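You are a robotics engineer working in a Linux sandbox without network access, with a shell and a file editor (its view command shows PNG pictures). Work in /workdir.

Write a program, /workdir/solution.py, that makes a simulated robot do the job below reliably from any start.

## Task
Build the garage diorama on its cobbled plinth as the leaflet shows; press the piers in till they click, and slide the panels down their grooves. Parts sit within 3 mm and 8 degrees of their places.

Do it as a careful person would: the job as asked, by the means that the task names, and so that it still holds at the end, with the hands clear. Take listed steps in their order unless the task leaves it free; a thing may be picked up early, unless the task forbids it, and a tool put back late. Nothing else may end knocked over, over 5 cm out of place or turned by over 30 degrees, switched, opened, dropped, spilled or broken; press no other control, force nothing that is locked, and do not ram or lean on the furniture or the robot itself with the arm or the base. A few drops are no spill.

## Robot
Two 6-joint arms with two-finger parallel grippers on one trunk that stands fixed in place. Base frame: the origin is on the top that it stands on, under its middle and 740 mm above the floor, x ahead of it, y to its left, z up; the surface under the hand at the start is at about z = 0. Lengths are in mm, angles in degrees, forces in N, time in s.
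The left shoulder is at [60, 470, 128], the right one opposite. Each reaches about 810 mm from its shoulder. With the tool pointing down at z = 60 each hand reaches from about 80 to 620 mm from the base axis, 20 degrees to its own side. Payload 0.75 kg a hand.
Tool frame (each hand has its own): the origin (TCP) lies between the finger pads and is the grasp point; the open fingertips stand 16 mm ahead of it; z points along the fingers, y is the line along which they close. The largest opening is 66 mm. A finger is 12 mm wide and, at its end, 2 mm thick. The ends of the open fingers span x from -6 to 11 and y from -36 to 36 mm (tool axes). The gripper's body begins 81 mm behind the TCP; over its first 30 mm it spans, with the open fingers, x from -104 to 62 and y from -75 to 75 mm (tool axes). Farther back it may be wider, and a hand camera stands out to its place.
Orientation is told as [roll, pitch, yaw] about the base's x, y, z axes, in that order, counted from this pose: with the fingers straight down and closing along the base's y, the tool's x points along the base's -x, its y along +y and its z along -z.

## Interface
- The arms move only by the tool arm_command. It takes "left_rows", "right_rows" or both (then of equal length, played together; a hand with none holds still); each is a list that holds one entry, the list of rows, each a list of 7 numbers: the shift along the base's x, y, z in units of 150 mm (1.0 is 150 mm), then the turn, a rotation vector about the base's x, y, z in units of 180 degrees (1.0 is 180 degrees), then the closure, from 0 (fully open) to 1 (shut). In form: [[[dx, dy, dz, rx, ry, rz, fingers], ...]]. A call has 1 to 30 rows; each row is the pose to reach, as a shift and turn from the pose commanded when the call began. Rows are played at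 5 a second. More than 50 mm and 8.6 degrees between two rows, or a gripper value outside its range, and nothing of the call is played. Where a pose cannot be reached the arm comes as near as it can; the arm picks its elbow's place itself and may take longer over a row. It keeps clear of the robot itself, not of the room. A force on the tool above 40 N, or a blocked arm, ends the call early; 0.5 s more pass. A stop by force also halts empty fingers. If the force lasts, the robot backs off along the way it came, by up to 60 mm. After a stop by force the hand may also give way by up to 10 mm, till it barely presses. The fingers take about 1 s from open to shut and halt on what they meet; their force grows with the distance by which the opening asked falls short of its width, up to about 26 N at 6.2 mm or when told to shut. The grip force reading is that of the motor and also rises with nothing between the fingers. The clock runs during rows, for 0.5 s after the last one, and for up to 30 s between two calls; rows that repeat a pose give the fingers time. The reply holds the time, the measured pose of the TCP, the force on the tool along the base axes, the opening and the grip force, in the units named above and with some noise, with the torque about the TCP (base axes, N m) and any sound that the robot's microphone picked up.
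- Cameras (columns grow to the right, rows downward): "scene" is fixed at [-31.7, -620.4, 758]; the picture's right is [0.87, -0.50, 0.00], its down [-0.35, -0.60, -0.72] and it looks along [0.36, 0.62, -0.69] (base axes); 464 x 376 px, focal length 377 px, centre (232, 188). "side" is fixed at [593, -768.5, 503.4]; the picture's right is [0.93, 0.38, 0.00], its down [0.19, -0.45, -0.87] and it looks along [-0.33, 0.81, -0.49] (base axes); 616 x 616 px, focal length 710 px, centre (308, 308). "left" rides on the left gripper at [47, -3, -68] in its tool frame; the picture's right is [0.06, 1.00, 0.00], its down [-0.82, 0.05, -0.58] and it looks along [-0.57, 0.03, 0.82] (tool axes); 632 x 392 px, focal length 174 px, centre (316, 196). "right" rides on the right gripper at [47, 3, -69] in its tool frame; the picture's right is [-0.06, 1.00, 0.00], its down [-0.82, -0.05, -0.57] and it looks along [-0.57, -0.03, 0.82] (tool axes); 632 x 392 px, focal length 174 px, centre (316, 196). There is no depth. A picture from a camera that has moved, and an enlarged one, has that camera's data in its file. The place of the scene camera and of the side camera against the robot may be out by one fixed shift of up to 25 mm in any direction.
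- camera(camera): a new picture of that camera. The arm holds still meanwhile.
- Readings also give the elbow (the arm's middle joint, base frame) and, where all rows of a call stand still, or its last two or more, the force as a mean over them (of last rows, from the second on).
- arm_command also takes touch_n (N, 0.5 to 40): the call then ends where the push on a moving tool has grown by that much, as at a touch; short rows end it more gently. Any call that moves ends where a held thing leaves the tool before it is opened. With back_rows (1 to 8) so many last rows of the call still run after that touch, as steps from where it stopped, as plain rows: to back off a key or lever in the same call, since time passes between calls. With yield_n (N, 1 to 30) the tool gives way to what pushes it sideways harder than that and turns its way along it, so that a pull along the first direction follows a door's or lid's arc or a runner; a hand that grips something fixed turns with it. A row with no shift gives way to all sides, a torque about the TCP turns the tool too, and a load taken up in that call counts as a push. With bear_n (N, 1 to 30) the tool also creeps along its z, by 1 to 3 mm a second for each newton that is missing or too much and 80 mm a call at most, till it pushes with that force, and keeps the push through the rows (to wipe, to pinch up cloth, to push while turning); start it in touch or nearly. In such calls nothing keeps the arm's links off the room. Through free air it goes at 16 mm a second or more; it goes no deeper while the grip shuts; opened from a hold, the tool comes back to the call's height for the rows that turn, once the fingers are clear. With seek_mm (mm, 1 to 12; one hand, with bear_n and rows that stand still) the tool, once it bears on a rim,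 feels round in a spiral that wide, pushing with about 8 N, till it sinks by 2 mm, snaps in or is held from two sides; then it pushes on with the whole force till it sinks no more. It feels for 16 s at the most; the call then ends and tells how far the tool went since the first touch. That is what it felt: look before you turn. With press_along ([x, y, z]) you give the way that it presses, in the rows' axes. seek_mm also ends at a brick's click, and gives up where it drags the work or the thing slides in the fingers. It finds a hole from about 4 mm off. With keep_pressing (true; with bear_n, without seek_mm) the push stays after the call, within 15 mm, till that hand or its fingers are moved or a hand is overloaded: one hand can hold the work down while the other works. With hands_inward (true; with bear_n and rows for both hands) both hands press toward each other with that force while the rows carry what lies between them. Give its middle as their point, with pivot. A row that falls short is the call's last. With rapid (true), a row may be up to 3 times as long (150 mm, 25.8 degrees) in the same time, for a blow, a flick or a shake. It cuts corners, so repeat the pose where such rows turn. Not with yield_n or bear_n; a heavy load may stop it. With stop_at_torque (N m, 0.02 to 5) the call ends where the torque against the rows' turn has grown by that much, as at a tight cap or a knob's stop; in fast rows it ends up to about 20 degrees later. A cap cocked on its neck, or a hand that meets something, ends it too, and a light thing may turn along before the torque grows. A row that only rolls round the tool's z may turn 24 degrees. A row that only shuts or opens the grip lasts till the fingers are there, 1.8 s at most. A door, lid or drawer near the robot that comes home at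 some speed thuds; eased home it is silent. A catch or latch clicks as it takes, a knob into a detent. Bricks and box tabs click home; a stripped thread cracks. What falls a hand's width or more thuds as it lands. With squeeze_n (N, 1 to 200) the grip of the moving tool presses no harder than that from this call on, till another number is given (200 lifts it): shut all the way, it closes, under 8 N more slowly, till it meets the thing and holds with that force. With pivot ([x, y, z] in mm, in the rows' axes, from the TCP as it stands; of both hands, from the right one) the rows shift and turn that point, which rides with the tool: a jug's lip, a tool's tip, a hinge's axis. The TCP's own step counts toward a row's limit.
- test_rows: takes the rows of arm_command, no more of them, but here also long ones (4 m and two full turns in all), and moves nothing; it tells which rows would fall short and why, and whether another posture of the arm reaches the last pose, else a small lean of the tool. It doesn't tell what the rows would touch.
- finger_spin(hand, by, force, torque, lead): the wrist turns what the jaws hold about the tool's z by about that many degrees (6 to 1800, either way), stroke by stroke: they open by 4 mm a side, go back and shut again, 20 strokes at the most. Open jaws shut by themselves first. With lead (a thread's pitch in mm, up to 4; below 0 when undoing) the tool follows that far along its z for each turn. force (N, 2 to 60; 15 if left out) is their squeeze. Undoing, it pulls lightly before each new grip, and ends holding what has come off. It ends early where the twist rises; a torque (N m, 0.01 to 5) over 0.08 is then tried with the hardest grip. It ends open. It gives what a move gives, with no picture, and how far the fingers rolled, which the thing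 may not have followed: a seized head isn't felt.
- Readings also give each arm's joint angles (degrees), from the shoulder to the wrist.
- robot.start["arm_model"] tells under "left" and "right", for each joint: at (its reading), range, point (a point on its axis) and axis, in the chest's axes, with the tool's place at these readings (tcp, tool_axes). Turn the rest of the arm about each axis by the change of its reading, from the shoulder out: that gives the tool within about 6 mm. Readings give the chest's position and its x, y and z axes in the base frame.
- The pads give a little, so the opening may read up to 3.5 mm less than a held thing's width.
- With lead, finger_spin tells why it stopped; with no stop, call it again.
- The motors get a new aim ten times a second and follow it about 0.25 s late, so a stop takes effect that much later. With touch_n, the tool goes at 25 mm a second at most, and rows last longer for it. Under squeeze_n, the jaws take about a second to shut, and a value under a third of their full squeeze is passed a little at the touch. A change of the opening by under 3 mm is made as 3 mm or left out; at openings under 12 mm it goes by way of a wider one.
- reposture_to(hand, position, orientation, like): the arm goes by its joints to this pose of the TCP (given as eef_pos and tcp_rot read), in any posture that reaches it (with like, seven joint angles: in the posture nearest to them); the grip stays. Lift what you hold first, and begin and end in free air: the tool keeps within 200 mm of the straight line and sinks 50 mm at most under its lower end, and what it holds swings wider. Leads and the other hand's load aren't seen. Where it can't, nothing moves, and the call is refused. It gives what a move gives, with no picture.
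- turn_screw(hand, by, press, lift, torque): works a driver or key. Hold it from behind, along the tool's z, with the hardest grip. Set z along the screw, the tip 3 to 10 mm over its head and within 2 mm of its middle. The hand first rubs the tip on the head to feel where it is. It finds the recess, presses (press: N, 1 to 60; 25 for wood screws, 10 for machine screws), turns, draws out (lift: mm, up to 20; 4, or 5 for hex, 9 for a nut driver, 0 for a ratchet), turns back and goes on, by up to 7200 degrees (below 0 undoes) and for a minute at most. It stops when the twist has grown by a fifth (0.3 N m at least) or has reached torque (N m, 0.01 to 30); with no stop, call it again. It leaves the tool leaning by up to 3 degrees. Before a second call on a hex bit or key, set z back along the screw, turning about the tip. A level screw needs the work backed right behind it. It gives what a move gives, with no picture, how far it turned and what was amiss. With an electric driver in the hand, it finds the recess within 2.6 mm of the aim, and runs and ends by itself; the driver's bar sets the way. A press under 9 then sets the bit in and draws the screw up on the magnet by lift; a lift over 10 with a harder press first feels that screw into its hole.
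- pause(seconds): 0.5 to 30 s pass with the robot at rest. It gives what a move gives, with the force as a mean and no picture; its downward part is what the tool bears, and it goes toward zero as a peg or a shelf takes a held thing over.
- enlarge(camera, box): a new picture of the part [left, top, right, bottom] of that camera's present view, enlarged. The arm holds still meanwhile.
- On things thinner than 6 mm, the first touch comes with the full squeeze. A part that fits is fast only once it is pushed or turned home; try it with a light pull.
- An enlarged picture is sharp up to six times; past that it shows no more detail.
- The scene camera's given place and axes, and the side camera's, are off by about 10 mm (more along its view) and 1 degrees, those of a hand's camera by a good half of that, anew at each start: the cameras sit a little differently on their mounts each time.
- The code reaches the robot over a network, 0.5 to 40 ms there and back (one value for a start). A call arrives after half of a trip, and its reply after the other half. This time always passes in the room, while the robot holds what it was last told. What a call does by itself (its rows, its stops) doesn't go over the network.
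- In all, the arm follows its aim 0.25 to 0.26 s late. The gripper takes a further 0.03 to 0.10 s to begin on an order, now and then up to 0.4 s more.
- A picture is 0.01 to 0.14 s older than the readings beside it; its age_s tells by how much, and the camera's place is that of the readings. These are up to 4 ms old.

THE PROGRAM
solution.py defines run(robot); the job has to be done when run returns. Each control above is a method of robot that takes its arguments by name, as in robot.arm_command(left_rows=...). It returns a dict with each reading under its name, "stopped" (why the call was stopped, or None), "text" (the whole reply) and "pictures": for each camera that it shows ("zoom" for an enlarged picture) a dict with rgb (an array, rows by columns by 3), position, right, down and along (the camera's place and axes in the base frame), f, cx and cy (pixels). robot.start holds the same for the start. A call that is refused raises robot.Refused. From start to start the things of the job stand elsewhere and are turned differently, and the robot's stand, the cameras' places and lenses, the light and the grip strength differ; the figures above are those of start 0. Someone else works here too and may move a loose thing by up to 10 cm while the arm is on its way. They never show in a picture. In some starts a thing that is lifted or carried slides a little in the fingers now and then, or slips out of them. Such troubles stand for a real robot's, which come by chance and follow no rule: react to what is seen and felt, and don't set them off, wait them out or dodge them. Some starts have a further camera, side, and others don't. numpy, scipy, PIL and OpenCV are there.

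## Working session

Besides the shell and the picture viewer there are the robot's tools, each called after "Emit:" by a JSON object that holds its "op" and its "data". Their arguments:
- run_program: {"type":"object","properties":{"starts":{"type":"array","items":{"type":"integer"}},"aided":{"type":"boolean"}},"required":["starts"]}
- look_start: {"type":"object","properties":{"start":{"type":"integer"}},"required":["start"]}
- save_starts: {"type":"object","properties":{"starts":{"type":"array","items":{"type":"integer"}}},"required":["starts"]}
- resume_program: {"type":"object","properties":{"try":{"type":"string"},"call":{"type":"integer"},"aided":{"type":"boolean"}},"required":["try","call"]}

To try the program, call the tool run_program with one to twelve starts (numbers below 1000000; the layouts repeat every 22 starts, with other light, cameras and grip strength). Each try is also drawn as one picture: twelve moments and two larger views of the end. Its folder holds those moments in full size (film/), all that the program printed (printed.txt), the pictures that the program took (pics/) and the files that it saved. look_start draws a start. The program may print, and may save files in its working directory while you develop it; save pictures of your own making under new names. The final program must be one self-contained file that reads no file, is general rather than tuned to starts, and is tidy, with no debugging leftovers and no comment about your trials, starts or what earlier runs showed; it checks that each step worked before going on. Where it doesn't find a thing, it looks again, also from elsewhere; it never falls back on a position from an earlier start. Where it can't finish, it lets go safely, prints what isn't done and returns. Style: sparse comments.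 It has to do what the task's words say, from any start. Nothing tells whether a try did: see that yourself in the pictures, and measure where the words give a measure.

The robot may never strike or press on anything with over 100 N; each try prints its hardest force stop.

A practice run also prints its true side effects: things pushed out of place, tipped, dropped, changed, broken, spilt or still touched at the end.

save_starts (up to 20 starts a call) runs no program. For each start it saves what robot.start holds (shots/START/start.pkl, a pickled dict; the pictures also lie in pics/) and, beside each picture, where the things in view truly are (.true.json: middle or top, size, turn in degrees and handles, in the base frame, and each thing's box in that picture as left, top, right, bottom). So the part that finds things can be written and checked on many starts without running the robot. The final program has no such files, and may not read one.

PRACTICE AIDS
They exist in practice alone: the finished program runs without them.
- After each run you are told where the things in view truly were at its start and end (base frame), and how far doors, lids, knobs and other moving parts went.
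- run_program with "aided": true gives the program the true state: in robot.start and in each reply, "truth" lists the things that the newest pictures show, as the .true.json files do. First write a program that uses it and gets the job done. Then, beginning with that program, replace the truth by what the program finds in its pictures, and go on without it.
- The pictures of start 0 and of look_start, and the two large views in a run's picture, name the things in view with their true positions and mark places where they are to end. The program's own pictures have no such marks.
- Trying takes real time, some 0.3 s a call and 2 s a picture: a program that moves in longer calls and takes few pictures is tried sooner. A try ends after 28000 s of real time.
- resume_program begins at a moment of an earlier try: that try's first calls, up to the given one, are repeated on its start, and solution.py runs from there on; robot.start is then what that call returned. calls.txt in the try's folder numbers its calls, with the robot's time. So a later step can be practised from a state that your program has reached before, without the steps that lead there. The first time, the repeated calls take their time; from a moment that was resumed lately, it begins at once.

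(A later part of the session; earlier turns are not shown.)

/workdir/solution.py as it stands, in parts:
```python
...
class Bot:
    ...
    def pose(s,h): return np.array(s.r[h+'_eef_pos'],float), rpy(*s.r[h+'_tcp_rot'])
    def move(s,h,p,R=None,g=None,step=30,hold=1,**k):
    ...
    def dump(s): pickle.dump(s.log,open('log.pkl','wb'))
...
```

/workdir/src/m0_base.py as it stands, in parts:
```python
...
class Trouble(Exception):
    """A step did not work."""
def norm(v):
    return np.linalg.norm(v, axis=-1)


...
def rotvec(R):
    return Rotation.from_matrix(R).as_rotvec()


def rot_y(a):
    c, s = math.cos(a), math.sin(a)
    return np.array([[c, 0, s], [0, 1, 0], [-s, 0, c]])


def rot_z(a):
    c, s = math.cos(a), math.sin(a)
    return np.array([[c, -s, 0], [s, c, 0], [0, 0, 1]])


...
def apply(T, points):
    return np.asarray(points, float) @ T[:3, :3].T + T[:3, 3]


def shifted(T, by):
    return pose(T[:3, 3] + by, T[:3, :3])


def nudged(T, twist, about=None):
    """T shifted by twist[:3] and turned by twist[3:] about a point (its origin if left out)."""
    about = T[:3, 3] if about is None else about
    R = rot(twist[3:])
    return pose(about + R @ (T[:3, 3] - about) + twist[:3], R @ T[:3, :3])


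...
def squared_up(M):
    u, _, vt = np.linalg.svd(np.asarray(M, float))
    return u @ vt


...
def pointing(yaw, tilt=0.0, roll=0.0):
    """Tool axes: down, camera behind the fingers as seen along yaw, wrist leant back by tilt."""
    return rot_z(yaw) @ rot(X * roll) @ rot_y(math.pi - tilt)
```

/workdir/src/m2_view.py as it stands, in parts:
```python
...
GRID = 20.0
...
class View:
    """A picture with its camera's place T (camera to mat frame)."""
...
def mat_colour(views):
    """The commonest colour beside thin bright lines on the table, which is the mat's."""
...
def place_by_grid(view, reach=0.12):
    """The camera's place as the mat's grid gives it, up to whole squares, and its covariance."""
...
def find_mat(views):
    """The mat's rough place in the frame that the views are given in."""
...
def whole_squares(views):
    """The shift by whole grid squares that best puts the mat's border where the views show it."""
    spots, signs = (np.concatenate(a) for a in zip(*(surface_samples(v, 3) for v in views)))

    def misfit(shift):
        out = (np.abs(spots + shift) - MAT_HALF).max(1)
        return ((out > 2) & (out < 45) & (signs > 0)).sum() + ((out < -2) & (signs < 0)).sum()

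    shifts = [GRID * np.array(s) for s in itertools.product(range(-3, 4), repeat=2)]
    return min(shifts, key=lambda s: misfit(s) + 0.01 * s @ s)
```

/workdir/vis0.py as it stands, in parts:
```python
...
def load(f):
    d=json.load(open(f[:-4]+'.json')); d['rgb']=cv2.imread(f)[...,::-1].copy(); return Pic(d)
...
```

```bash
cd /workdir && cat > src/m4_arm.py <<'E'


SHOULDER = np.array([60.0, 470.0, 128.0])
UPPER_ARM = np.array([60.0, 0.0, 300.0])
FOREARM = 300.0
HAND = 199.7
JOINT_LOW = np.array([-170, -100, 16, -170, -100, -171]) * DEG
JOINT_HIGH = np.array([170, 66, 172, 170, 122, 171]) * DEG
DEAD_BAND = np.array([0.13, 0.7, 0.38, 0.25, 0.22, 0.2]) * DEG
FULL_OPENING = 66.0


def forward(q, side, links=False):
    """The tool's pose as seen from the shoulder; with links, also each joint's point and axis."""
    turret = rot_z(side * q[0])
    elbow = turret @ rot_y(q[1]) @ UPPER_ARM
    fore = turret @ rot_y(q[1] + q[2])
    wrist = elbow + fore[:, 2] * FOREARM
    rolled = fore @ rot_z(side * q[3])
    R = rolled @ rot_y(q[4]) @ rot_z(side * q[5])
    T = pose(wrist + R[:, 2] * HAND, R)
    if not links:
        return T
    points = np.array([0 * Z, 0 * Z, elbow, wrist, wrist, wrist])
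    axes = np.array([side * Z, turret[:, 1], turret[:, 1], side * fore[:, 2], rolled[:, 1], side * R[:, 2]])
    return T, points, axes


def backward(T, side):
    """Joint angles for a pose as seen from the shoulder, elbow up; None beyond reach."""
    wrist = T[:3, 3] - T[:3, 2] * HAND
    upper, span = norm(UPPER_ARM), norm(wrist)
    cosine = (span ** 2 - upper ** 2 - FOREARM ** 2) / (2 * upper * FOREARM)
    if abs(cosine) > 1:
        return None
    bend, lean = math.acos(cosine), math.atan2(UPPER_ARM[0], UPPER_ARM[2])
    turn = math.atan2(wrist[1], wrist[0])
    lift = (math.atan2(math.hypot(*wrist[:2]), wrist[2]) - lean
            - math.atan2(FOREARM * math.sin(bend), upper + FOREARM * cosine))
    W = (rot_z(turn) @ rot_y(lift + bend + lean)).T @ T[:3, :3]
    return np.array([side * turn, lift, bend + lean, side * math.atan2(W[1, 2], W[0, 2]),
                     math.acos(np.clip(W[2, 2], -1, 1)), side * math.atan2(W[2, 1], -W[2, 0])])


class Arm:
    """One arm, with a model of where its tool and camera truly are."""

    def __init__(self, robot, name):
        self.robot, self.name = robot, name
        self.side = 1 if name == "right" else -1
        self.shoulder = SHOULDER * [1, -self.side, 1]
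        self.closure = 0.0
        self.lag = np.zeros(6)
        self.band = DEAD_BAND.copy()
        self.grey = np.zeros(2)
        self.read(robot.start)
        self.told_mount = inv(self.reading) @ View(robot.start["pictures"][name], name).told
        self.base, self.offsets, self.mount = pose(self.shoulder), np.zeros(6), self.told_mount

    def read(self, reply):
        turn = Rotation.from_euler("xyz", reply[self.name + "_tcp_rot"], degrees=True).as_matrix()
        self.reading = pose(reply[self.name + "_eef_pos"], turn * [-1, 1, -1])
        self.q = self.joints_of(self.reading)
        self.opening = reply[self.name + "_width"]
        self.force = np.array(reply[self.name + "_contact_force"])

    def joints_of(self, reading):
        return backward(shifted(reading, -self.shoulder), self.side)

    def tool(self, q=None):
        return self.base @ forward((self.q if q is None else q) + self.offsets, self.side)

    def solve(self, T):
        """Joint readings that bring the tool to T, or None."""
        q = backward(inv(self.base) @ T, self.side)
        if q is None:
            return None
        q = q - self.offsets
        return q if (q > JOINT_LOW).all() and (q < JOINT_HIGH).all() and q[4] > 12 * DEG else None

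    def jacobian(self, point):
        _, points, axes = forward(self.q + self.offsets, self.side, True)
        axes = axes @ self.base[:3, :3].T
        return np.r_[np.cross(axes, point - apply(self.base, points)).T, axes.T]

    def send(self, aims, **options):
        """Plays joint aims as rows and keeps track of how far each joint trails its aim."""
        before, aimed = self.q, self.q + self.lag
        start = forward(aimed, self.side)
        steps = [gap(forward(aim, self.side), start) for aim in aims]
        rows = [[*(s[:3] / 150).tolist(), *(s[3:] / math.pi).tolist(), self.closure] for s in steps]
        reply = self.robot.arm_command(**{self.name + "_rows": [rows]}, **options)
        self.read(reply)
        self.lag = np.clip(aims[-1] - self.q, -self.band, self.band)
        return reply

    def follow(self, path, **options):
        """Moves through joint positions, aiming ahead by each joint's dead band."""
        aims, last = [], self.q
        for q in path:
            aims.append(q + self.band * np.clip((q - last) / (0.05 * DEG), -1, 1))
            last = q
        aims.append(aims[-1])
        for first in range(0, len(aims) - 1, 20):
            rest = aims[first:]
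            reply = self.send(rest if len(rest) <= 21 else rest[:20], **options)
            if reply["stopped"]:
                break
        return reply

    def swing(self, q):
        """A move by the joints, for free air."""
        poses = [self.tool(self.q + (q - self.q) * k / 12) for k in range(13)]
        steps = np.array([gap(b, a) for a, b in zip(poses, poses[1:])])
        count = int(12 * max(norm(steps[:, :3]).max() / 34, norm(steps[:, 3:]).max() / (6.5 * DEG))) + 1
        return self.follow([self.q + (q - self.q) * k / count for k in range(1, count + 1)])

    def line(self, T, step=15.0, **options):
        """A straight move."""
        start = self.tool()
        twist = gap(T, start)
        count = int(max(norm(twist[:3]) / step, norm(twist[3:]) / (5 * DEG))) + 1
        path = [self.solve(nudged(start, twist * k / count)) for k in range(1, count + 1)]
        if any(q is None for q in path):
            raise Trouble("the %s arm cannot reach that far" % self.name)
        return self.follow(path, **options)

    def grip(self, opening, rows=1, **options):
        self.closure = float(np.clip(1 - opening / FULL_OPENING, 0, 1))
        return self.send([self.q + self.lag] * rows, **options)

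    def view_of(self, picture):
        view = View(picture, self.name)
        view.grey, view.opening = self.grey, self.opening
        view.q = self.joints_of(view.told @ inv(self.told_mount))
        view.T = self.tool(view.q) @ self.mount
        return view

    def look(self):
        return self.view_of(self.robot.camera(camera=self.name)["pictures"][self.name])

    def calibrate(self, views):
        """Fits the joints' offsets, the camera's mount and the shoulder's place to the mat's grid."""
        found = [(view.q, *place) for view in views for place in [place_by_grid(view)] if place]
        if len(found) < 7:
            raise Trouble("the %s hand's camera does not find the mat's grid" % self.name)
        base, offsets, mount = self.base, self.offsets, self.mount
        spread = np.r_[[4 * DEG] * 6, [6] * 3, [0.7 * DEG] * 3, 60, 60, 8, 0.7 * DEG, 0.7 * DEG, 6 * DEG]
        steady = np.diag(np.r_[[0.2] * 3, [0.04 * DEG] * 3] ** 2)
        scale = np.array([np.sqrt(np.diag(cover + steady)) for _, _, cover in found])

        def misses(x):
            x = x * spread
            self.offsets, self.mount, self.base = offsets + x[:6], nudged(mount, x[6:12]), nudged(base, x[12:])
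            return np.array([gap(T, self.tool(q) @ self.mount) for q, T, _ in found])

        used, squares = np.ones((len(found), 6)), np.zeros((len(found), 6))
        used[:, :2] = 0
        x = np.zeros(18)
        for _ in range(len(found) + 1):
            fit = least_squares(lambda x: np.r_[((misses(x) - squares) * used / scale).ravel(), x], x,
                                loss="soft_l1", f_scale=2, max_nfev=12)
            x, waiting = fit.x, np.flatnonzero(used[:, 0] == 0)
            if not len(waiting):
                break
            now = misses(x)
            J = np.stack([(misses(x + 1e-4 * e) - now)[:, :2] / 1e-4 for e in np.eye(18)], -1)
            doubt = np.einsum("nai,ij,naj->n", J, np.linalg.inv(fit.jac.T @ fit.jac), J)
            for i in waiting[doubt[waiting] <= max(doubt[waiting].min(), 4)]:
                squares[i, :2], used[i] = np.round(now[i, :2] / GRID) * GRID, 1
        left_over = misses(x) - squares
        for view in views:
            view.T = self.tool(view.q) @ self.mount
        shift = np.r_[whole_squares(views), 0]
        self.base = shifted(self.base, shift)
        for view in views:
            view.T = shifted(view.T, shift)
        return left_over
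E
sed -i 's/range(-3, 4), repeat=2/range(-5, 6), repeat=2/' src/m2_view.py
cat > build.sh <<'E'
#!/bin/bash
# usage: build.sh [dev files...]
cd /workdir
cat src/m*.py "$@" > solution.py && python3 -c "import ast;ast.parse(open('solution.py').read())" && wc -l solution.py
E
chmod +x build.sh
cat > dev/hook.py <<'E'


import pickle, time, json
np.set_printoptions(suppress=True, linewidth=200, precision=2)
class Logged:
    def __init__(s, robot):
        s.robot = robot; s.start = robot.start; s.Refused = robot.Refused; s.log = []; s.n = 0; s.last = robot.start
    def __getattr__(s, name):
        def call(**k):
            r = getattr(s.robot, name)(**k); s.n += 1
            if 'left_eef_pos' in r: s.last = r
            s.log.append(dict(n=s.n, name=name, args=k, reply={a: b for a, b in r.items() if a != 'pictures'}))
            return r
        return call
def save(name, o): pickle.dump(o, open(name + '.pkl', 'wb'))
def vdict(v): return dict(v.__dict__)
def mosaic(arm, name, z=3, rows=None):
    W, H = 632, 392; M = np.zeros((H * z, W * z, 3), np.uint8); qs = []
    full = arm.look(); ref = cv2.resize(full.rgb, (W * z, H * z))
    for i in range(rows or z):
        for j in range(z):
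            p = arm.robot.enlarge(camera=arm.name, box=[j * W / z, i * H / z, (j + 1) * W / z, (i + 1) * H / z])['pictures']['zoom']
            sl = np.s_[i * H:(i + 1) * H, j * W:(j + 1) * W]
            M[sl] = np.clip(p['rgb'] * (ref[sl].mean() / p['rgb'].mean()), 0, 255); qs.append(arm.view_of(p).q)
    full.q = np.mean(qs + [full.q], 0); full.T = arm.tool(full.q) @ arm.mount
    full.rgb = M; full.f *= z; full.c = (full.c + .5) * z - .5; full.size = full.size * z
    d = vdict(full); d['tool'] = arm.tool(full.q); d.pop('rgb'); cv2.imwrite(name + '.png', M[..., ::-1]); save(name, d)
    return full
E
cat > dev/d1.py <<'E'


SURVEY = [(0, 300, 170, 0, 0, 0), (40, 260, 150, -60, 10, 10), (10, 330, 160, 70, -10, 0), (-40, 200, 210, -130, 0, -10),
          (-150, 230, 170, -100, 20, 0), (-190, 90, 170, -170, -10, 10), (-130, 130, 170, 30, -15, 0), (-80, 100, 150, 0, 25, -10),
          (30, 100, 140, -45, 0, 0), (-20, 20, 160, -80, 15, 15), (60, 30, 150, -45, 30, 0), (70, 160, 150, -150, -10, -10), (90, 280, 140, -90, -10, 0)]
def survey(arm):
    views = []
    for x, y, z, yaw, tilt, roll in SURVEY:
        m = -arm.side
        q = arm.solve(pose([x, y * m, z], pointing(yaw * m * DEG, tilt * DEG, roll * m * DEG)))
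        if q is None: print('unreachable', x, y); continue
        arm.swing(q); views.append(arm.look())
    return views
def park(arm): arm.swing(arm.solve(pose([-90, -400 * arm.side, 230], pointing(0))))
def start_up(robot):
    arms = [Arm(robot, 'left'), Arm(robot, 'right')]
    first = [View(robot.start['pictures'][a.name], a.name) for a in arms]
    for a, v in zip(arms, first): v.grey = a.grey = mat_colour([v])
    M = inv(find_mat(first)); allv = []
    for a in arms: a.base = M @ a.base
    for a in arms: park(a)
    for a in arms:
        vs = survey(a); a.grey = mat_colour(vs)
        for v in vs: v.grey = a.grey
        t = time.time(); r = a.calibrate(vs); park(a); allv += vs
        print(a.name, len(r), 'of', len(vs), 'rms', r[:, :3].std(0), r[:, 3:].std(0) / DEG, 'off', a.offsets / DEG, 'mount', gap(a.mount, a.told_mount) * [1, 1, 1, 57, 57, 57], 'base', a.base[:3, 3] + [355, 15, 0] - a.shoulder, rotvec(a.base[:3, :3]) / DEG, round(time.time() - t, 1))
    save('survey', dict(views=[vdict(v) for v in allv], arms=[{k: v for k, v in a.__dict__.items() if k != 'robot'} for a in arms]))
    return arms, allv
def run(robot):
    robot = Logged(robot); t = time.time()
    try:
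        arms, views = start_up(robot)
        print('time', time.time() - t, robot.n)
    finally: save('log', robot.log)
E
./build.sh dev/hook.py dev/d1.py
```

```text
542 solution.py
```

Emit:
{"op": "run_program", "data": {"starts": [2,9]}}

```text
start 2: the program ran to its end; ended at 109 s after 62 calls; force stops 0; side effects: none; picture: runs/010_start2/film.png
truly, at the start (base frame, mm): long window panel middle [475.0, 370.0, 39.0], turned -90.0 degrees; garage door panel middle [400.0, 370.0, 39.0], turned -90.0 degrees; short window panel middle [475.0, 243.0, 39.0], turned -90.0 degrees; short window panel middle [400.0, 243.0, 39.0], turned -90.0 degrees; low yard panel middle [315.0, 370.0, 23.0], turned -90.0 degrees; low yard panel middle [315.0, 250.0, 23.0], turned -90.0 degrees; slate roof middle [440.0, -290.0, 28.0], turned -90.0 degrees; brick chimney middle [444.0, -387.0, 22.0], turned -87.0 degrees; petrol dispenser middle [325.0, -275.0, 36.0], turned -90.0 degrees; street lantern post middle [325.0, -345.0, 58.0], turned -90.0 degrees; blue oil drum middle [210.0, -357.0, 18.0], turned 131.0 degrees; blue oil drum middle [283.0, -187.0, 18.0], turned -85.0 degrees; tall brick pier middle [243.0, 155.0, 43.0], turned -90.0 degrees; tall brick pier middle [243.0, 99.0, 43.0], turned -90.0 degrees; tall brick pier middle [243.0, 43.0, 43.0], turned -90.0 degrees; tall brick pier middle [243.0, -13.0, 43.0], turned -90.0 degrees
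truly, at the end (base frame, mm): long window panel middle [475.0, 370.0, 39.0], turned -90.0 degrees; garage door panel middle [400.0, 370.0, 39.0], turned -90.0 degrees; short window panel middle [475.0, 243.0, 39.0], turned -90.0 degrees; short window panel middle [400.0, 243.0, 39.0], turned -90.0 degrees; low yard panel middle [315.0, 370.0, 23.0], turned -90.0 degrees; low yard panel middle [315.0, 250.0, 23.0], turned -90.0 degrees; slate roof middle [440.0, -290.0, 28.0], turned -90.0 degrees; brick chimney middle [444.0, -387.0, 22.0], turned -87.0 degrees; petrol dispenser middle [325.0, -275.0, 36.0], turned -90.0 degrees; street lantern post middle [325.0, -345.0, 58.0], turned -90.0 degrees; blue oil drum middle [210.0, -357.0, 18.0], turned 131.0 degrees; blue oil drum middle [283.0, -187.0, 18.0], turned -85.0 degrees; tall brick pier middle [243.0, 155.0, 43.0], turned -90.0 degrees; tall brick pier middle [243.0, 99.0, 43.0], turned -90.0 degrees; tall brick pier middle [243.0, 43.0, 43.0], turned -90.0 degrees; tall brick pier middle [243.0, -13.0, 43.0], turned -90.0 degrees
left 12 of 13 rms [0.33 0.36 0.38] [0.11 0.11 0.07] off [-0.31  0.15 -0.39  2.84  0.72 -1.44] mount [ 0.44  6.42 -0.39 -0.64  0.24 -0.02] base [0.68 2.05 0.77] [-0.19  0.23  0.69] 4.0
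right 13 of 13 rms [0.45 1.03 0.28] [0.22 0.13 0.09] off [-0.22 -0.31 -0.4   2.06  1.02  0.95] mount [-8.58  3.37  0.75  0.22 -0.48 -0.01] base [ 1.8  -1.14 -0.94] [ 0.09  0.54 -0.49] 3.7
time 61.26765465736389 62

start 9: the program ran to its end; ended at 111 s after 62 calls; force stops 0; side effects: none; picture: runs/010_start9/film.png
truly, at the start (base frame, mm): long window panel middle [475.0, 370.0, 39.0], turned -90.0 degrees; garage door panel middle [400.0, 370.0, 39.0], turned -90.0 degrees; short window panel middle [475.0, 243.0, 39.0], turned -90.0 degrees; short window panel middle [400.0, 243.0, 39.0], turned -90.0 degrees; low yard panel middle [315.0, 370.0, 23.0], turned -90.0 degrees; low yard panel middle [315.0, 250.0, 23.0], turned -90.0 degrees; slate roof middle [458.0, -369.0, 28.0], turned -84.0 degrees; brick chimney middle [337.0, -376.0, 22.0], turned -32.0 degrees; petrol dispenser middle [325.0, -275.0, 36.0], turned -90.0 degrees; street lantern post middle [325.0, -345.0, 58.0], turned -90.0 degrees; blue oil drum middle [282.0, -231.0, 18.0], turned -64.0 degrees; blue oil drum middle [293.0, -285.0, 18.0], turned 99.0 degrees; tall brick pier middle [243.0, 155.0, 43.0], turned -90.0 degrees; tall brick pier middle [243.0, 99.0, 43.0], turned -90.0 degrees; tall brick pier middle [243.0, 43.0, 43.0], turned -90.0 degrees; tall brick pier middle [243.0, -13.0, 43.0], turned -90.0 degrees
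truly, at the end (base frame, mm): long window panel middle [475.0, 370.0, 39.0], turned -90.0 degrees; garage door panel middle [400.0, 370.0, 39.0], turned -90.0 degrees; short window panel middle [475.0, 243.0, 39.0], turned -90.0 degrees; short window panel middle [400.0, 243.0, 39.0], turned -90.0 degrees; low yard panel middle [315.0, 370.0, 23.0], turned -90.0 degrees; low yard panel middle [315.0, 250.0, 23.0], turned -90.0 degrees; slate roof middle [458.0, -369.0, 28.0], turned -84.0 degrees; brick chimney middle [337.0, -376.0, 22.0], turned -32.0 degrees; petrol dispenser middle [325.0, -275.0, 36.0], turned -90.0 degrees; street lantern post middle [325.0, -345.0, 58.0], turned -90.0 degrees; blue oil drum middle [282.0, -231.0, 18.0], turned -64.0 degrees; blue oil drum middle [293.0, -285.0, 18.0], turned 99.0 degrees; tall brick pier middle [243.0, 155.0, 43.0], turned -90.0 degrees; tall brick pier middle [243.0, 99.0, 43.0], turned -90.0 degrees; tall brick pier middle [243.0, 43.0, 43.0], turned -90.0 degrees; tall brick pier middle [243.0, -13.0, 43.0], turned -90.0 degrees
left 13 of 13 rms [0.45 0.84 0.52] [0.24 0.12 0.07] off [ 0.95 -0.08 -0.46 -3.13 -2.44 -1.65] mount [-1.54  3.69 -0.28 -0.03  0.52  0.01] base [-10.24  -0.58   0.34] [ 0.09  0.42 -0.15] 3.9
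right 13 of 13 rms [0.73 0.61 0.46] [0.09 0.17 0.05] off [-1.14 -0.1  -0.75  5.93  1.26 -1.37] mount [ 3.2  -6.12 -5.58  0.55  0.28  0.02] base [ 1.03 -5.78 -2.47] [ 0.41  0.31 -0.6 ] 4.2
time 62.92874550819397 62
```

```bash
cd /workdir && cat > dev/lib.py <<'E'
import glob,pickle,time
exec(''.join(open(f).read() for f in sorted(glob.glob('/workdir/src/m*.py'))))
np.set_printoptions(suppress=True,linewidth=220,precision=2)
def obj(cls,d):
    o=cls.__new__(cls); o.__dict__.update(d); return o
def load_survey(run):
    D=pickle.load(open(run+'/survey.pkl','rb'))
    return [obj(Arm,a) for a in D['arms']],[obj(View,v) for v in D['views']]
def load_mosaic(f):
    v=obj(View,pickle.load(open(f+'.pkl','rb'))); v.rgb=np.ascontiguousarray(cv2.imread(f+'.png')[...,::-1]); return v
def show(im,name='v/a.png'): cv2.imwrite('/workdir/'+name,im[...,::-1])
E
cat > dev/t_res.py <<'E'
exec(open('dev/lib.py').read())
for run in ('runs/010_start2','runs/010_start9'):
    arms,views=load_survey(run)
    for a in arms:
        print(run,a.name)
        for v in views:
            if v.camera!=a.name: continue
            p=place_by_grid(v)
            if p is None: print('fail'); continue
            e=gap(p[0],v.T); a.q=v.q; J=a.jacobian(v.T[:3,3]); T,P,A=forward(v.q,a.side,True)
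            com=T[:3,3]-T[:3,2]*110; tq=[np.cross(com-P[j],-Z)@A[j] for j in range(6)]
            print((v.q/DEG).round(),e*[1,1,1,57.3,57.3,57.3],np.sqrt(np.diag(p[1]))[[0,3]]*[1,57],np.linalg.solve(J,e)/DEG,np.round(tq[3:5]))
E
python3 dev/t_res.py
```

```text
runs/010_start2 left
fail
[ 30.   2. 104.  -3.  60. -30.] [-0.36  0.2  -0.06 -0.07 -0.14  0.  ] [0.19 0.06] [ 0.   -0.14  0.18 -0.01 -0.2   0.01] [ 4. 21.]
[ 15.  -0. 103.  11.  78.  83.] [ 0.03 -0.13 -0.08  0.05  0.01 -0.02] [0.34 0.08] [ 0.04  0.02 -0.03 -0.05  0.02  0.04] [-16.  -1.]
[ 42.  12.  80.   0. 100. -88.] [ 0.36 -0.37 -0.51  0.11  0.05  0.01] [0.4  0.07] [ 0.02  0.16 -0.11 -0.05  0.06  0.04] [ -1. -18.]
[ 42. -21. 125.  18.  66. -64.] [ 0.28 -0.17  0.29  0.1   0.05  0.12] [0.36 0.18] [ 0.01  0.09 -0.14 -0.08  0.08  0.19] [-25.  13.]
[ 76.   0. 103.  -9.  67. -91.] [-0.4   0.22  0.07  0.02 -0.14  0.02] [0.34 0.03] [ 0.1  -0.06  0.09 -0.17 -0.03  0.16] [13. 14.]
[53.  6. 96. 15. 82. 80.] [-0.16 -0.13 -0.18 -0.01 -0.04 -0.07] [0.28 0.05] [ 0.04  0.01  0.01 -0.03 -0.05 -0.04] [-22.  -6.]
[ 65.   3. 106. -22.  54.  77.] [ 0.19 -0.06  0.16 -0.01  0.13  0.03] [0.2  0.01] [-0.07  0.03 -0.08  0.18  0.06 -0.13] [26. 22.]
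[45. 29. 65.  1. 86.  0.] [ 0.05  0.19  0.31 -0.04 -0.02 -0.01] [0.28 0.04] [-0.02 -0.05  0.02  0.01 -0.   -0.04] [-2. -1.]
[ 59.  22.  77.  -9.  63. -21.] [-0.65 -1.15  1.02  0.37 -0.27 -0.16] [0.68 0.19] [ 0.27  0.17 -0.41 -0.47  0.43  0.14] [12. 28.]
[50. 23. 78. -4. 49.  7.] [ 0.56 -0.39  0.09  0.18  0.06 -0.07] [0.83 0.15] [-0.    0.21 -0.37 -0.03  0.33 -0.08] [ 4. 45.]
[  42.   33.   57.  -11.   98. -109.] [ 0.18 -0.13 -0.48  0.01  0.07 -0.05] [0.33 0.05] [-0.01  0.08 -0.05  0.03  0.03 -0.06] [ 17. -12.]
[ 27.  22.  79.  -9.  85. -62.] [-0.    0.14  0.13 -0.03 -0.03  0.08] [0.13 0.05] [-0.02 -0.02 -0.    0.02 -0.01  0.06] [13. -9.]
runs/010_start2 right
[30.  3. 99.  0. 80. 30.] [ 0.11 -0.96  0.09  0.22  0.05 -0.  ] [0.46 0.09] [-0.22 -0.1   0.12  0.21 -0.08 -0.26] [-0. -2.]
[ 34.   5. 100.  -4.  62. -25.] [ 0.1   0.29 -0.06  0.04  0.02 -0.01] [0.22 0.06] [ 0.01  0.04 -0.05  0.05 -0.    0.01] [ 6. 19.]
[ 20.   1. 102.  10.  77.  88.] [-0.08  0.31 -0.02 -0.07  0.02  0.1 ] [0.33 0.1 ] [ 0.07  0.04 -0.06 -0.06  0.06 -0.01] [-15.  -1.]
[ 45.  16.  74.   2. 102. -85.] [-0.15  1.53  0.01 -0.24 -0.04  0.02] [0.52 0.09] [ 0.22  0.27 -0.35 -0.15  0.21  0.21] [ -3. -18.]
[ 47. -17. 121.  17.  64. -59.] [ 0.06 -0.13 -0.18  0.13 -0.03  0.05] [0.22 0.13] [-0.06 -0.05  0.08  0.11 -0.09 -0.19] [-24.  16.]
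[ 77.   5.  97. -10.  69. -90.] [-0.04 -0.11 -0.18 -0.   -0.13  0.01] [0.56 0.04] [ 0.04 -0.02  0.09 -0.14 -0.09  0.07] [14. 14.]
[56. 11. 90. 14. 82. 84.] [ 0.18  0.95  0.05 -0.25  0.07 -0.06] [0.63 0.05] [ 0.08  0.24 -0.36 -0.09  0.31  0.26] [-22.  -5.]
[ 66.   8.  99. -23.  55.  79.] [0.35 0.05 0.33 0.   0.09 0.01] [0.28 0.02] [-0.07  0.03 -0.11  0.15  0.08 -0.17] [27. 22.]
[48. 35. 56.  1. 90.  3.] [ 0.41 -0.83  0.04  0.14  0.12 -0.05] [0.33 0.07] [-0.14 -0.11  0.18  0.18 -0.09 -0.1 ] [-2. -1.]
[ 60.  28.  67.  -8.  67. -21.] [-1.26 17.18  0.18  0.64 -0.37 -0.29] [0.89 0.35] [ 1.14  2.84 -4.68 -0.41  1.23  1.39] [12. 27.]
[52. 28. 70. -5. 52.  9.] [-1.05 -0.93 -0.67  0.12 -0.09 -0.08] [1.03 0.13] [ 0.03 -0.36  0.73 -0.08 -0.52  0.16] [ 6. 44.]
[  45.   38.   48.  -12.  102. -108.] [ 0.03  0.23 -0.49 -0.07  0.04  0.01] [0.52 0.09] [ 0.02  0.1  -0.07 -0.02  0.06  0.  ] [ 17. -13.]
[ 31.  25.  74.  -9.  87. -58.] [-0.52 -0.2   0.09  0.03 -0.13  0.04] [0.21 0.08] [ 0.02 -0.19  0.27 -0.04 -0.22  0.01] [ 14. -10.]
runs/010_start9 left
[26.  4. 97. -0. 79. 24.] [ 0.5   1.96  0.12 -0.48  0.15 -0.06] [0.83 0.14] [-0.47 -0.12  0.13  0.53 -0.13 -0.62] [ 0. -1.]
[ 29.   7.  97.  -2.  63. -33.] [-0.25  0.46 -0.21 -0.16 -0.03  0.04] [0.26 0.07] [-0.08 -0.12  0.18  0.14 -0.18 -0.07] [ 2. 20.]
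[16.  5. 97. 10. 80. 83.] [-0.06 -0.38 -0.02  0.04  0.01 -0.01] [0.28 0.08] [ 0.07  0.02 -0.03 -0.04  0.02  0.07] [-15.  -2.]
[ 41.  16.  75.   0. 101. -91.] [ 0.09 -0.94 -0.6   0.21 -0.09  0.05] [0.54 0.1 ] [ 0.14  0.19 -0.13 -0.18  0.02  0.19] [ -0. -18.]
[ 39. -17. 121.  19.  67. -69.] [ 0.64 -0.38 -0.05  0.09  0.02 -0.01] [0.36 0.2 ] [ 0.    0.18 -0.15 -0.07  0.05  0.02] [-26.  11.]
[ 73.   0. 103.  -9.  66. -96.] [-0.02  0.23 -0.13 -0.06 -0.06  0.01] [0.36 0.03] [ 0.01 -0.06  0.11 -0.06 -0.12  0.05] [12. 16.]
[51.  9. 92. 15. 84. 78.] [ 0.27 -0.33  0.14  0.12 -0.05  0.  ] [0.27 0.05] [ 0.03  0.09 -0.18 -0.12  0.13  0.09] [-22.  -7.]
[ 62.   6. 103. -21.  53.  72.] [ 0.5   0.01  0.35  0.    0.23 -0.  ] [0.25 0.02] [-0.14  0.06 -0.16  0.38  0.11 -0.36] [25. 25.]
[45. 34. 57.  1. 90. -2.] [-0.37  0.11  0.39 -0.01 -0.12 -0.01] [0.26 0.04] [ 0.04 -0.15  0.17 -0.07 -0.11  0.04] [-2. -1.]
[ 57.  25.  72.  -7.  64. -25.] [ 0.12  1.88 -1.07 -0.58  0.1   0.05] [0.57 0.24] [-0.24 -0.52  1.    0.4  -0.95 -0.07] [10. 29.]
[49. 27. 72. -2. 52.  3.] [-0.12  0.04 -0.14 -0.01  0.08 -0.07] [1.42 0.34] [-0.02 -0.    0.02  0.14  0.01 -0.13] [ 2. 44.]
[  41.   39.   47.  -11.  102. -113.] [-0.03 -0.29 -1.27  0.2   0.09 -0.09] [0.63 0.08] [ 0.04  0.12  0.05 -0.09  0.01 -0.06] [ 17. -12.]
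[ 27.  28.  69.  -9.  88. -64.] [-0.4  -0.01  0.06 -0.02 -0.04  0.05] [0.15 0.05] [ 0.02 -0.08  0.12  0.   -0.06  0.09] [14. -9.]
runs/010_start9 right
[29.  2. 99.  0. 78. 31.] [ -1.04 -20.16  -0.23   0.13  -0.29   0.01] [0.73 0.04] [-2.74 -2.    2.44 -0.01 -0.47 -2.81] [-0.  0.]
[ 32.   5. 100.  -4.  62. -25.] [-0.29 -0.41 -0.07  0.09 -0.09 -0.03] [0.19 0.06] [-0.04 -0.13  0.18  0.04 -0.17 -0.03] [ 5. 19.]
[ 18.   1. 103.  10.  77.  89.] [ 0.72  0.62 -0.1  -0.03  0.05  0.07] [0.28 0.08] [ 0.07  0.2  -0.23 -0.02  0.08  0.02] [-15.  -1.]
[ 44.  16.  74.   1. 101. -84.] [ 0.42  0.95 -0.33 -0.04  0.09  0.05] [0.42 0.08] [ 0.05  0.24 -0.28  0.03  0.14  0.01] [ -1. -18.]
[ 46. -17. 122.  18.  64. -59.] [ 0.39  0.27  0.04  0.12 -0.01  0.11] [0.2 0.1] [-0.06  0.05 -0.05  0.13 -0.01 -0.23] [-24.  15.]
[ 75.   5.  96.  -9.  69. -90.] [-0.18  0.2   0.11 -0.09  0.   -0.02] [0.5  0.04] [ 0.04  0.06 -0.1  -0.03  0.13  0.06] [13. 14.]
[54. 11. 90. 15. 82. 84.] [ 0.18  0.77 -0.05 -0.06  0.02 -0.03] [0.31 0.04] [ 0.05  0.15 -0.2  -0.02  0.07  0.12] [-22.  -5.]
[ 65.   9.  99. -23.  56.  80.] [ 1.43 -0.45  0.84  0.01  0.39  0.02] [0.23 0.02] [-0.34  0.07 -0.26  0.57  0.21 -0.63] [28. 21.]
[46. 36. 55.  1. 91.  3.] [-0.15  0.24 -0.03 -0.05  0.03 -0.06] [0.26 0.05] [ 0.03  0.05 -0.06 -0.01  0.06  0.1 ] [-2. -2.]
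[ 59.  28.  68.  -9.  67. -19.] [-0.94 -1.4   1.16  0.21 -0.33 -0.1 ] [0.6  0.24] [ 0.05 -0.58  0.73 -0.22 -0.5   0.19] [13. 27.]
[50. 28. 70. -6. 53. 10.] [-0.06 -0.24 -0.51 -0.02 -0.04 -0.04] [0.71 0.08] [-0.   -0.04  0.16 -0.07 -0.13  0.05] [ 7. 44.]
[  43.   39.   46.  -11.  104. -107.] [-1.46  0.54  0.25 -0.06 -0.21  0.02] [0.44 0.09] [ 0.19 -0.34  0.6  -0.15 -0.37  0.19] [ 17. -14.]
[ 29.  25.  74.  -9.  87. -59.] [-0.35 -0.54  0.56  0.08 -0.07 -0.01] [0.16 0.06] [-0.05 -0.18  0.16  0.03 -0.08 -0.04] [ 13. -10.]
```

```bash
cd /workdir && cat > dev/t_res.py <<'E'
exec(open('dev/lib.py').read())
def data():
    for run in ('runs/010_start2','runs/010_start9'):
        arms,views=load_survey(run)
        for a in arms:
            yield run,a,[(v.q,*p) for v in views if v.camera==a.name for p in [place_by_grid(v)] if p]
    for run in ('2','9'):
        arms,views=load_survey('runs/010_start'+run)
        D=pickle.load(open('runs/007_start'+run+'/poses.pkl','rb'))
        for a in arms:
            a.told_mount=pose([48.3,-2.8,-67.75] if a.side<0 else [48.1,3.2,-68.45],rot(np.array([-28.1,-26.45,83.65] if a.side<0 else [-26.87,-28.5,90.2])*DEG))
            yield '007_'+run,a,[(a.joints_of(pose(o['t0'],squared_up(o['R0']))@inv(a.told_mount)),pose(o['t']-[355,15,0],o['R']),o['C']) for o in D if o['hand']==a.name]
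def torques(q,side):
    T,P,A=forward(q,side,True); com=T[:3,3]-T[:3,2]*110
    return np.array([np.cross(com-P[j],-Z)@A[j] for j in range(6)])
for run,a,found in data():
    steady=np.diag(np.r_[[.15]*3,[.04*DEG]*3]**2)
    W=[np.linalg.cholesky(np.linalg.inv(c+steady)).T for _,_,c in found]
    tq=[torques(q,a.side) for q,_,_ in found]
    for flex in (0,1):
        spread=np.r_[[4*DEG]*6,[6]*3,[.7*DEG]*3,60,60,8,.7*DEG,.7*DEG,6*DEG,np.array([0,.003,.003,.01,.01,0])*DEG*flex]
        def res(x,raw=0):
            y=x*spread; r=[]
            for (q,T,_),t in zip(found,tq):
                e=gap(T,nudged(a.base,y[12:18])@forward(q+a.offsets+y[:6]+y[18:]*t,a.side)@nudged(a.mount,y[6:12])); e[:2]=(e[:2]+10)%20-10; r.append(e)
            if raw: return np.array(r)
            return np.r_[np.concatenate([w@e for w,e in zip(W,r)]),x]
        f=least_squares(res,np.zeros(24),loss='soft_l1',f_scale=2); y=f.x*spread; sd=np.sqrt(np.diag(np.linalg.inv(f.jac.T@f.jac)))*spread
        print(run,a.name,len(found),'cost',round(2*f.cost),'off',(a.offsets+y[:6])/DEG,'mount',nudged(a.mount,y[6:12])[:3,3],sd[6:9],'flex/100',y[19:23]/DEG*100,sd[19:23]/DEG*100)
E
python3 dev/t_res.py
```

```text
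runs/010_start2 left 12 cost 53 off [-0.32  0.12 -0.42  2.84  0.76 -1.45] mount [ 49.16   3.33 -68.57] [0.12 0.6  0.3 ] flex/100 [0. 0. 0. 0.] [0. 0. 0. 0.]
runs/010_start2 left 12 cost 52 off [-0.32  0.03 -0.4   2.85  0.76 -1.46] mount [ 49.18   3.33 -68.55] [0.13 0.6  0.6 ] flex/100 [ 0.01  0.    0.05 -0.04] [0.02 0.11 0.13 0.13]
runs/010_start2 right 13 cost 92 off [-0.22 -0.25 -0.44  2.06  1.07  0.89] mount [ 39.55   6.64 -67.83] [0.16 0.48 0.33] flex/100 [0. 0. 0. 0.] [0. 0. 0. 0.]
runs/010_start2 right 13 cost 91 off [-0.22 -0.34 -0.21  2.06  1.09  0.89] mount [ 39.58   6.64 -68.07] [0.17 0.48 0.68] flex/100 [ 0.01 -0.07 -0.04  0.02] [0.02 0.1  0.14 0.14]
runs/010_start9 left 13 cost 88 off [ 0.95 -0.13 -0.45 -3.14 -2.41 -1.64] mount [ 46.62   1.11 -68.67] [0.13 0.57 0.33] flex/100 [0. 0. 0. 0.] [0. 0. 0. 0.]
runs/010_start9 left 13 cost 85 off [ 0.95 -0.11 -0.27 -3.13 -2.42 -1.66] mount [ 46.61   1.09 -68.56] [0.13 0.57 0.68] flex/100 [-0.   -0.05  0.15  0.01] [0.02 0.11 0.15 0.13]
runs/010_start9 right 13 cost 132 off [-1.18 -0.19 -0.81  5.98  1.33 -1.45] mount [ 51.15  -2.83 -74.33] [0.14 0.62 0.33] flex/100 [0. 0. 0. 0.] [0. 0. 0. 0.]
runs/010_start9 right 13 cost 127 off [-1.19 -0.35 -0.8   5.96  1.31 -1.44] mount [ 51.14  -2.86 -73.68] [0.15 0.62 0.65] flex/100 [0.02 0.01 0.04 0.21] [0.02 0.1  0.15 0.14]
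007_2 left 42 cost 250 off [-0.31 -0.04 -0.45  2.86  0.84 -1.46] mount [ 48.88   3.55 -68.36] [0.06 0.59 0.09] flex/100 [0. 0. 0. 0.] [0. 0. 0. 0.]
007_2 left 42 cost 236 off [-0.31 -0.15 -0.39  2.85  0.85 -1.45] mount [ 48.86   3.54 -68.35] [0.06 0.59 0.13] flex/100 [ 0.02 -0.01  0.05  0.01] [0.01 0.03 0.04 0.04]
007_2 right 45 cost 253 off [-0.17 -0.29 -0.35  2.    1.    1.02] mount [ 39.58   6.49 -67.21] [0.09 0.48 0.09] flex/100 [0. 0. 0. 0.] [0. 0. 0. 0.]
007_2 right 45 cost 252 off [-0.17 -0.31 -0.38  2.    1.    1.02] mount [ 39.58   6.49 -67.17] [0.09 0.48 0.13] flex/100 [0.01 0.01 0.01 0.  ] [0.01 0.02 0.03 0.04]
007_9 left 43 cost 311 off [ 0.95 -0.39 -0.43 -3.21 -2.36 -1.75] mount [ 46.83   0.83 -68.87] [0.04 0.56 0.09] flex/100 [0. 0. 0. 0.] [0. 0. 0. 0.]
007_9 left 43 cost 290 off [ 0.96 -0.53 -0.32 -3.22 -2.35 -1.74] mount [ 46.81   0.81 -68.87] [0.04 0.56 0.13] flex/100 [ 0.03 -0.02  0.06  0.04] [0.01 0.03 0.04 0.04]
007_9 right 45 cost 284 off [-1.17 -0.18 -0.72  5.97  1.2  -1.3 ] mount [ 51.37  -2.95 -73.69] [0.05 0.62 0.09] flex/100 [0. 0. 0. 0.] [0. 0. 0. 0.]
007_9 right 45 cost 279 off [-1.16 -0.26 -0.68  5.97  1.2  -1.3 ] mount [ 51.37  -2.95 -73.68] [0.05 0.62 0.13] flex/100 [ 0.02 -0.01  0.02  0.01] [0.01 0.02 0.03 0.04]
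```

```bash
cd /workdir && python3 - <<'E'
s=open('src/m4_arm.py').read()
a=s.index('        steady = np.diag'); b=s.index('        for view in views:\n            view.T = self.tool(view.q) @ self.mount')
s=s[:a]+'''        covers = np.array([cover for _, _, cover in found]) + np.diag(READING_NOISE ** 2)

        def misses(x):
            x = x * spread
            self.offsets, self.mount, self.base = offsets + x[:6], nudged(mount, x[6:12]), nudged(base, x[12:])
            return np.array([gap(T, self.tool(q) @ self.mount) for q, T, _ in found])

        # The grid repeats, so views count with their place only once their square is certain.
        waiting, squares, x = np.ones(len(found), bool), np.zeros((len(found), 6)), np.zeros(18)
        while True:
            loose = waiting[:, None, None] * np.diag([1e6, 1e6, 0, 0, 0, 0])
            W = np.linalg.cholesky(np.linalg.inv(covers + loose))
            fit = least_squares(lambda x: np.r_[np.einsum("nji,nj->ni", W, misses(x) - squares).ravel(), x], x,
                                loss="soft_l1", f_scale=2, max_nfev=12)
            x = fit.x
            now = misses(x)
            if not waiting.any():
                break
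            J = np.stack([(misses(x + 1e-4 * e) - now)[:, :2] / 1e-4 for e in np.eye(18)], -1)
            doubt = np.einsum("nai,ij,naj->n", J, np.linalg.inv(fit.jac.T @ fit.jac), J)
            sure = waiting & (doubt <= max(doubt[waiting].min(), 4))
            squares[sure, :2] = np.round(now[sure, :2] / GRID) * GRID
            waiting &= ~sure
        left_over = now - squares
'''+s[b:]
s=s.replace('FULL_OPENING = 66.0\n','FULL_OPENING = 66.0\nREADING_NOISE = np.r_[[0.15] * 3, [0.04 * DEG] * 3]\nFINE = np.r_[0.3, 0.3, 0.8, 0.4 * DEG, 0.4 * DEG, 0.4 * DEG]\nJOINT_SETS = [list(c) for n in (1, 2, 3, 4, 6) for c in itertools.combinations(range(6), n)]\n')
s=s.replace('''        self.lag = np.clip(aims[-1] - self.q, -self.band, self.band)
''','''        self.lag = np.clip(aims[-1] - self.q, -self.band, self.band)
        moved = self.q - before
        steady = (np.abs(moved) > 0.12 * DEG) & (moved * self.lag > 0)
        self.lag[steady] = (np.sign(moved) * self.band)[steady]
''')
s=s.replace('''    def grip(self''','''    def settle(self, T, tip=(0, 0, 0), within=FINE, tries=25):
        """Brings a point of the tool to its place, stirring as few joints as will do."""
        for _ in range(tries):
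            now = self.tool()
            point = apply(now, tip)
            error = np.r_[apply(T, tip) - point, gap(T, now)[3:]] / within
            if np.abs(error).max() < 1:
                return True
            J = self.jacobian(point) / within[:, None]
            best = (np.inf, None)
            for joints in JOINT_SETS:
                move = np.zeros(6)
                move[joints] = np.linalg.lstsq(J[:, joints], error, rcond=None)[0]
                cost = ((J @ move - error) ** 2).sum() + 0.6 * len(joints)
                best = min(best, (cost, move), key=lambda pair: pair[0])
            self.send([self.q + 0.8 * best[1] + np.sign(best[1]) * self.band])
        return False

    def grip(self''')
open('src/m4_arm.py','w').write(s)
s=open('dev/d1.py').read()
open('dev/d1.py','w').write(s[:s.index('def run(')])
E
cat > dev/d2.py <<'E'
def run(robot):
    robot = Logged(robot); rng = np.random.default_rng(0)
    try:
        arms, views = start_up(robot)
        print('calls', robot.n)
        for a in arms:
            m = -a.side; tip = np.array([0, 0, 55.])
            for p, yaw, tilt in (((60, 100 * m, 130), -90, 0), ((110, 40 * m, 130), -90, 20), ((20, 50 * m, 130), 0, 0)):
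                T0 = pose(p, pointing(yaw * m * DEG, tilt * DEG)); a.swing(a.solve(shifted(T0, 40 * Z)))
                for k in range(4):
                    T = shifted(T0, rng.normal(size=3) * 3); a.line(shifted(T, 25 * Z)); a.line(T)
                    err = lambda T: np.r_[apply(a.tool(), tip) - apply(T, tip), gap(a.tool(), T)[3:] / DEG]
                    e0 = err(T); n = robot.n; ok = a.settle(T, tip); n = robot.n - n; e1 = err(T)
                    a.line(shifted(T, -4 * Z), step=2)
                    print(a.name, p, 'coarse', e0, ok, n, e1[:3], 'down', err(shifted(T, -4 * Z)))
            park(a)
    finally: save('log', robot.log)
E
./build.sh dev/hook.py dev/d1.py dev/d2.py
```

```text
578 solution.py
```

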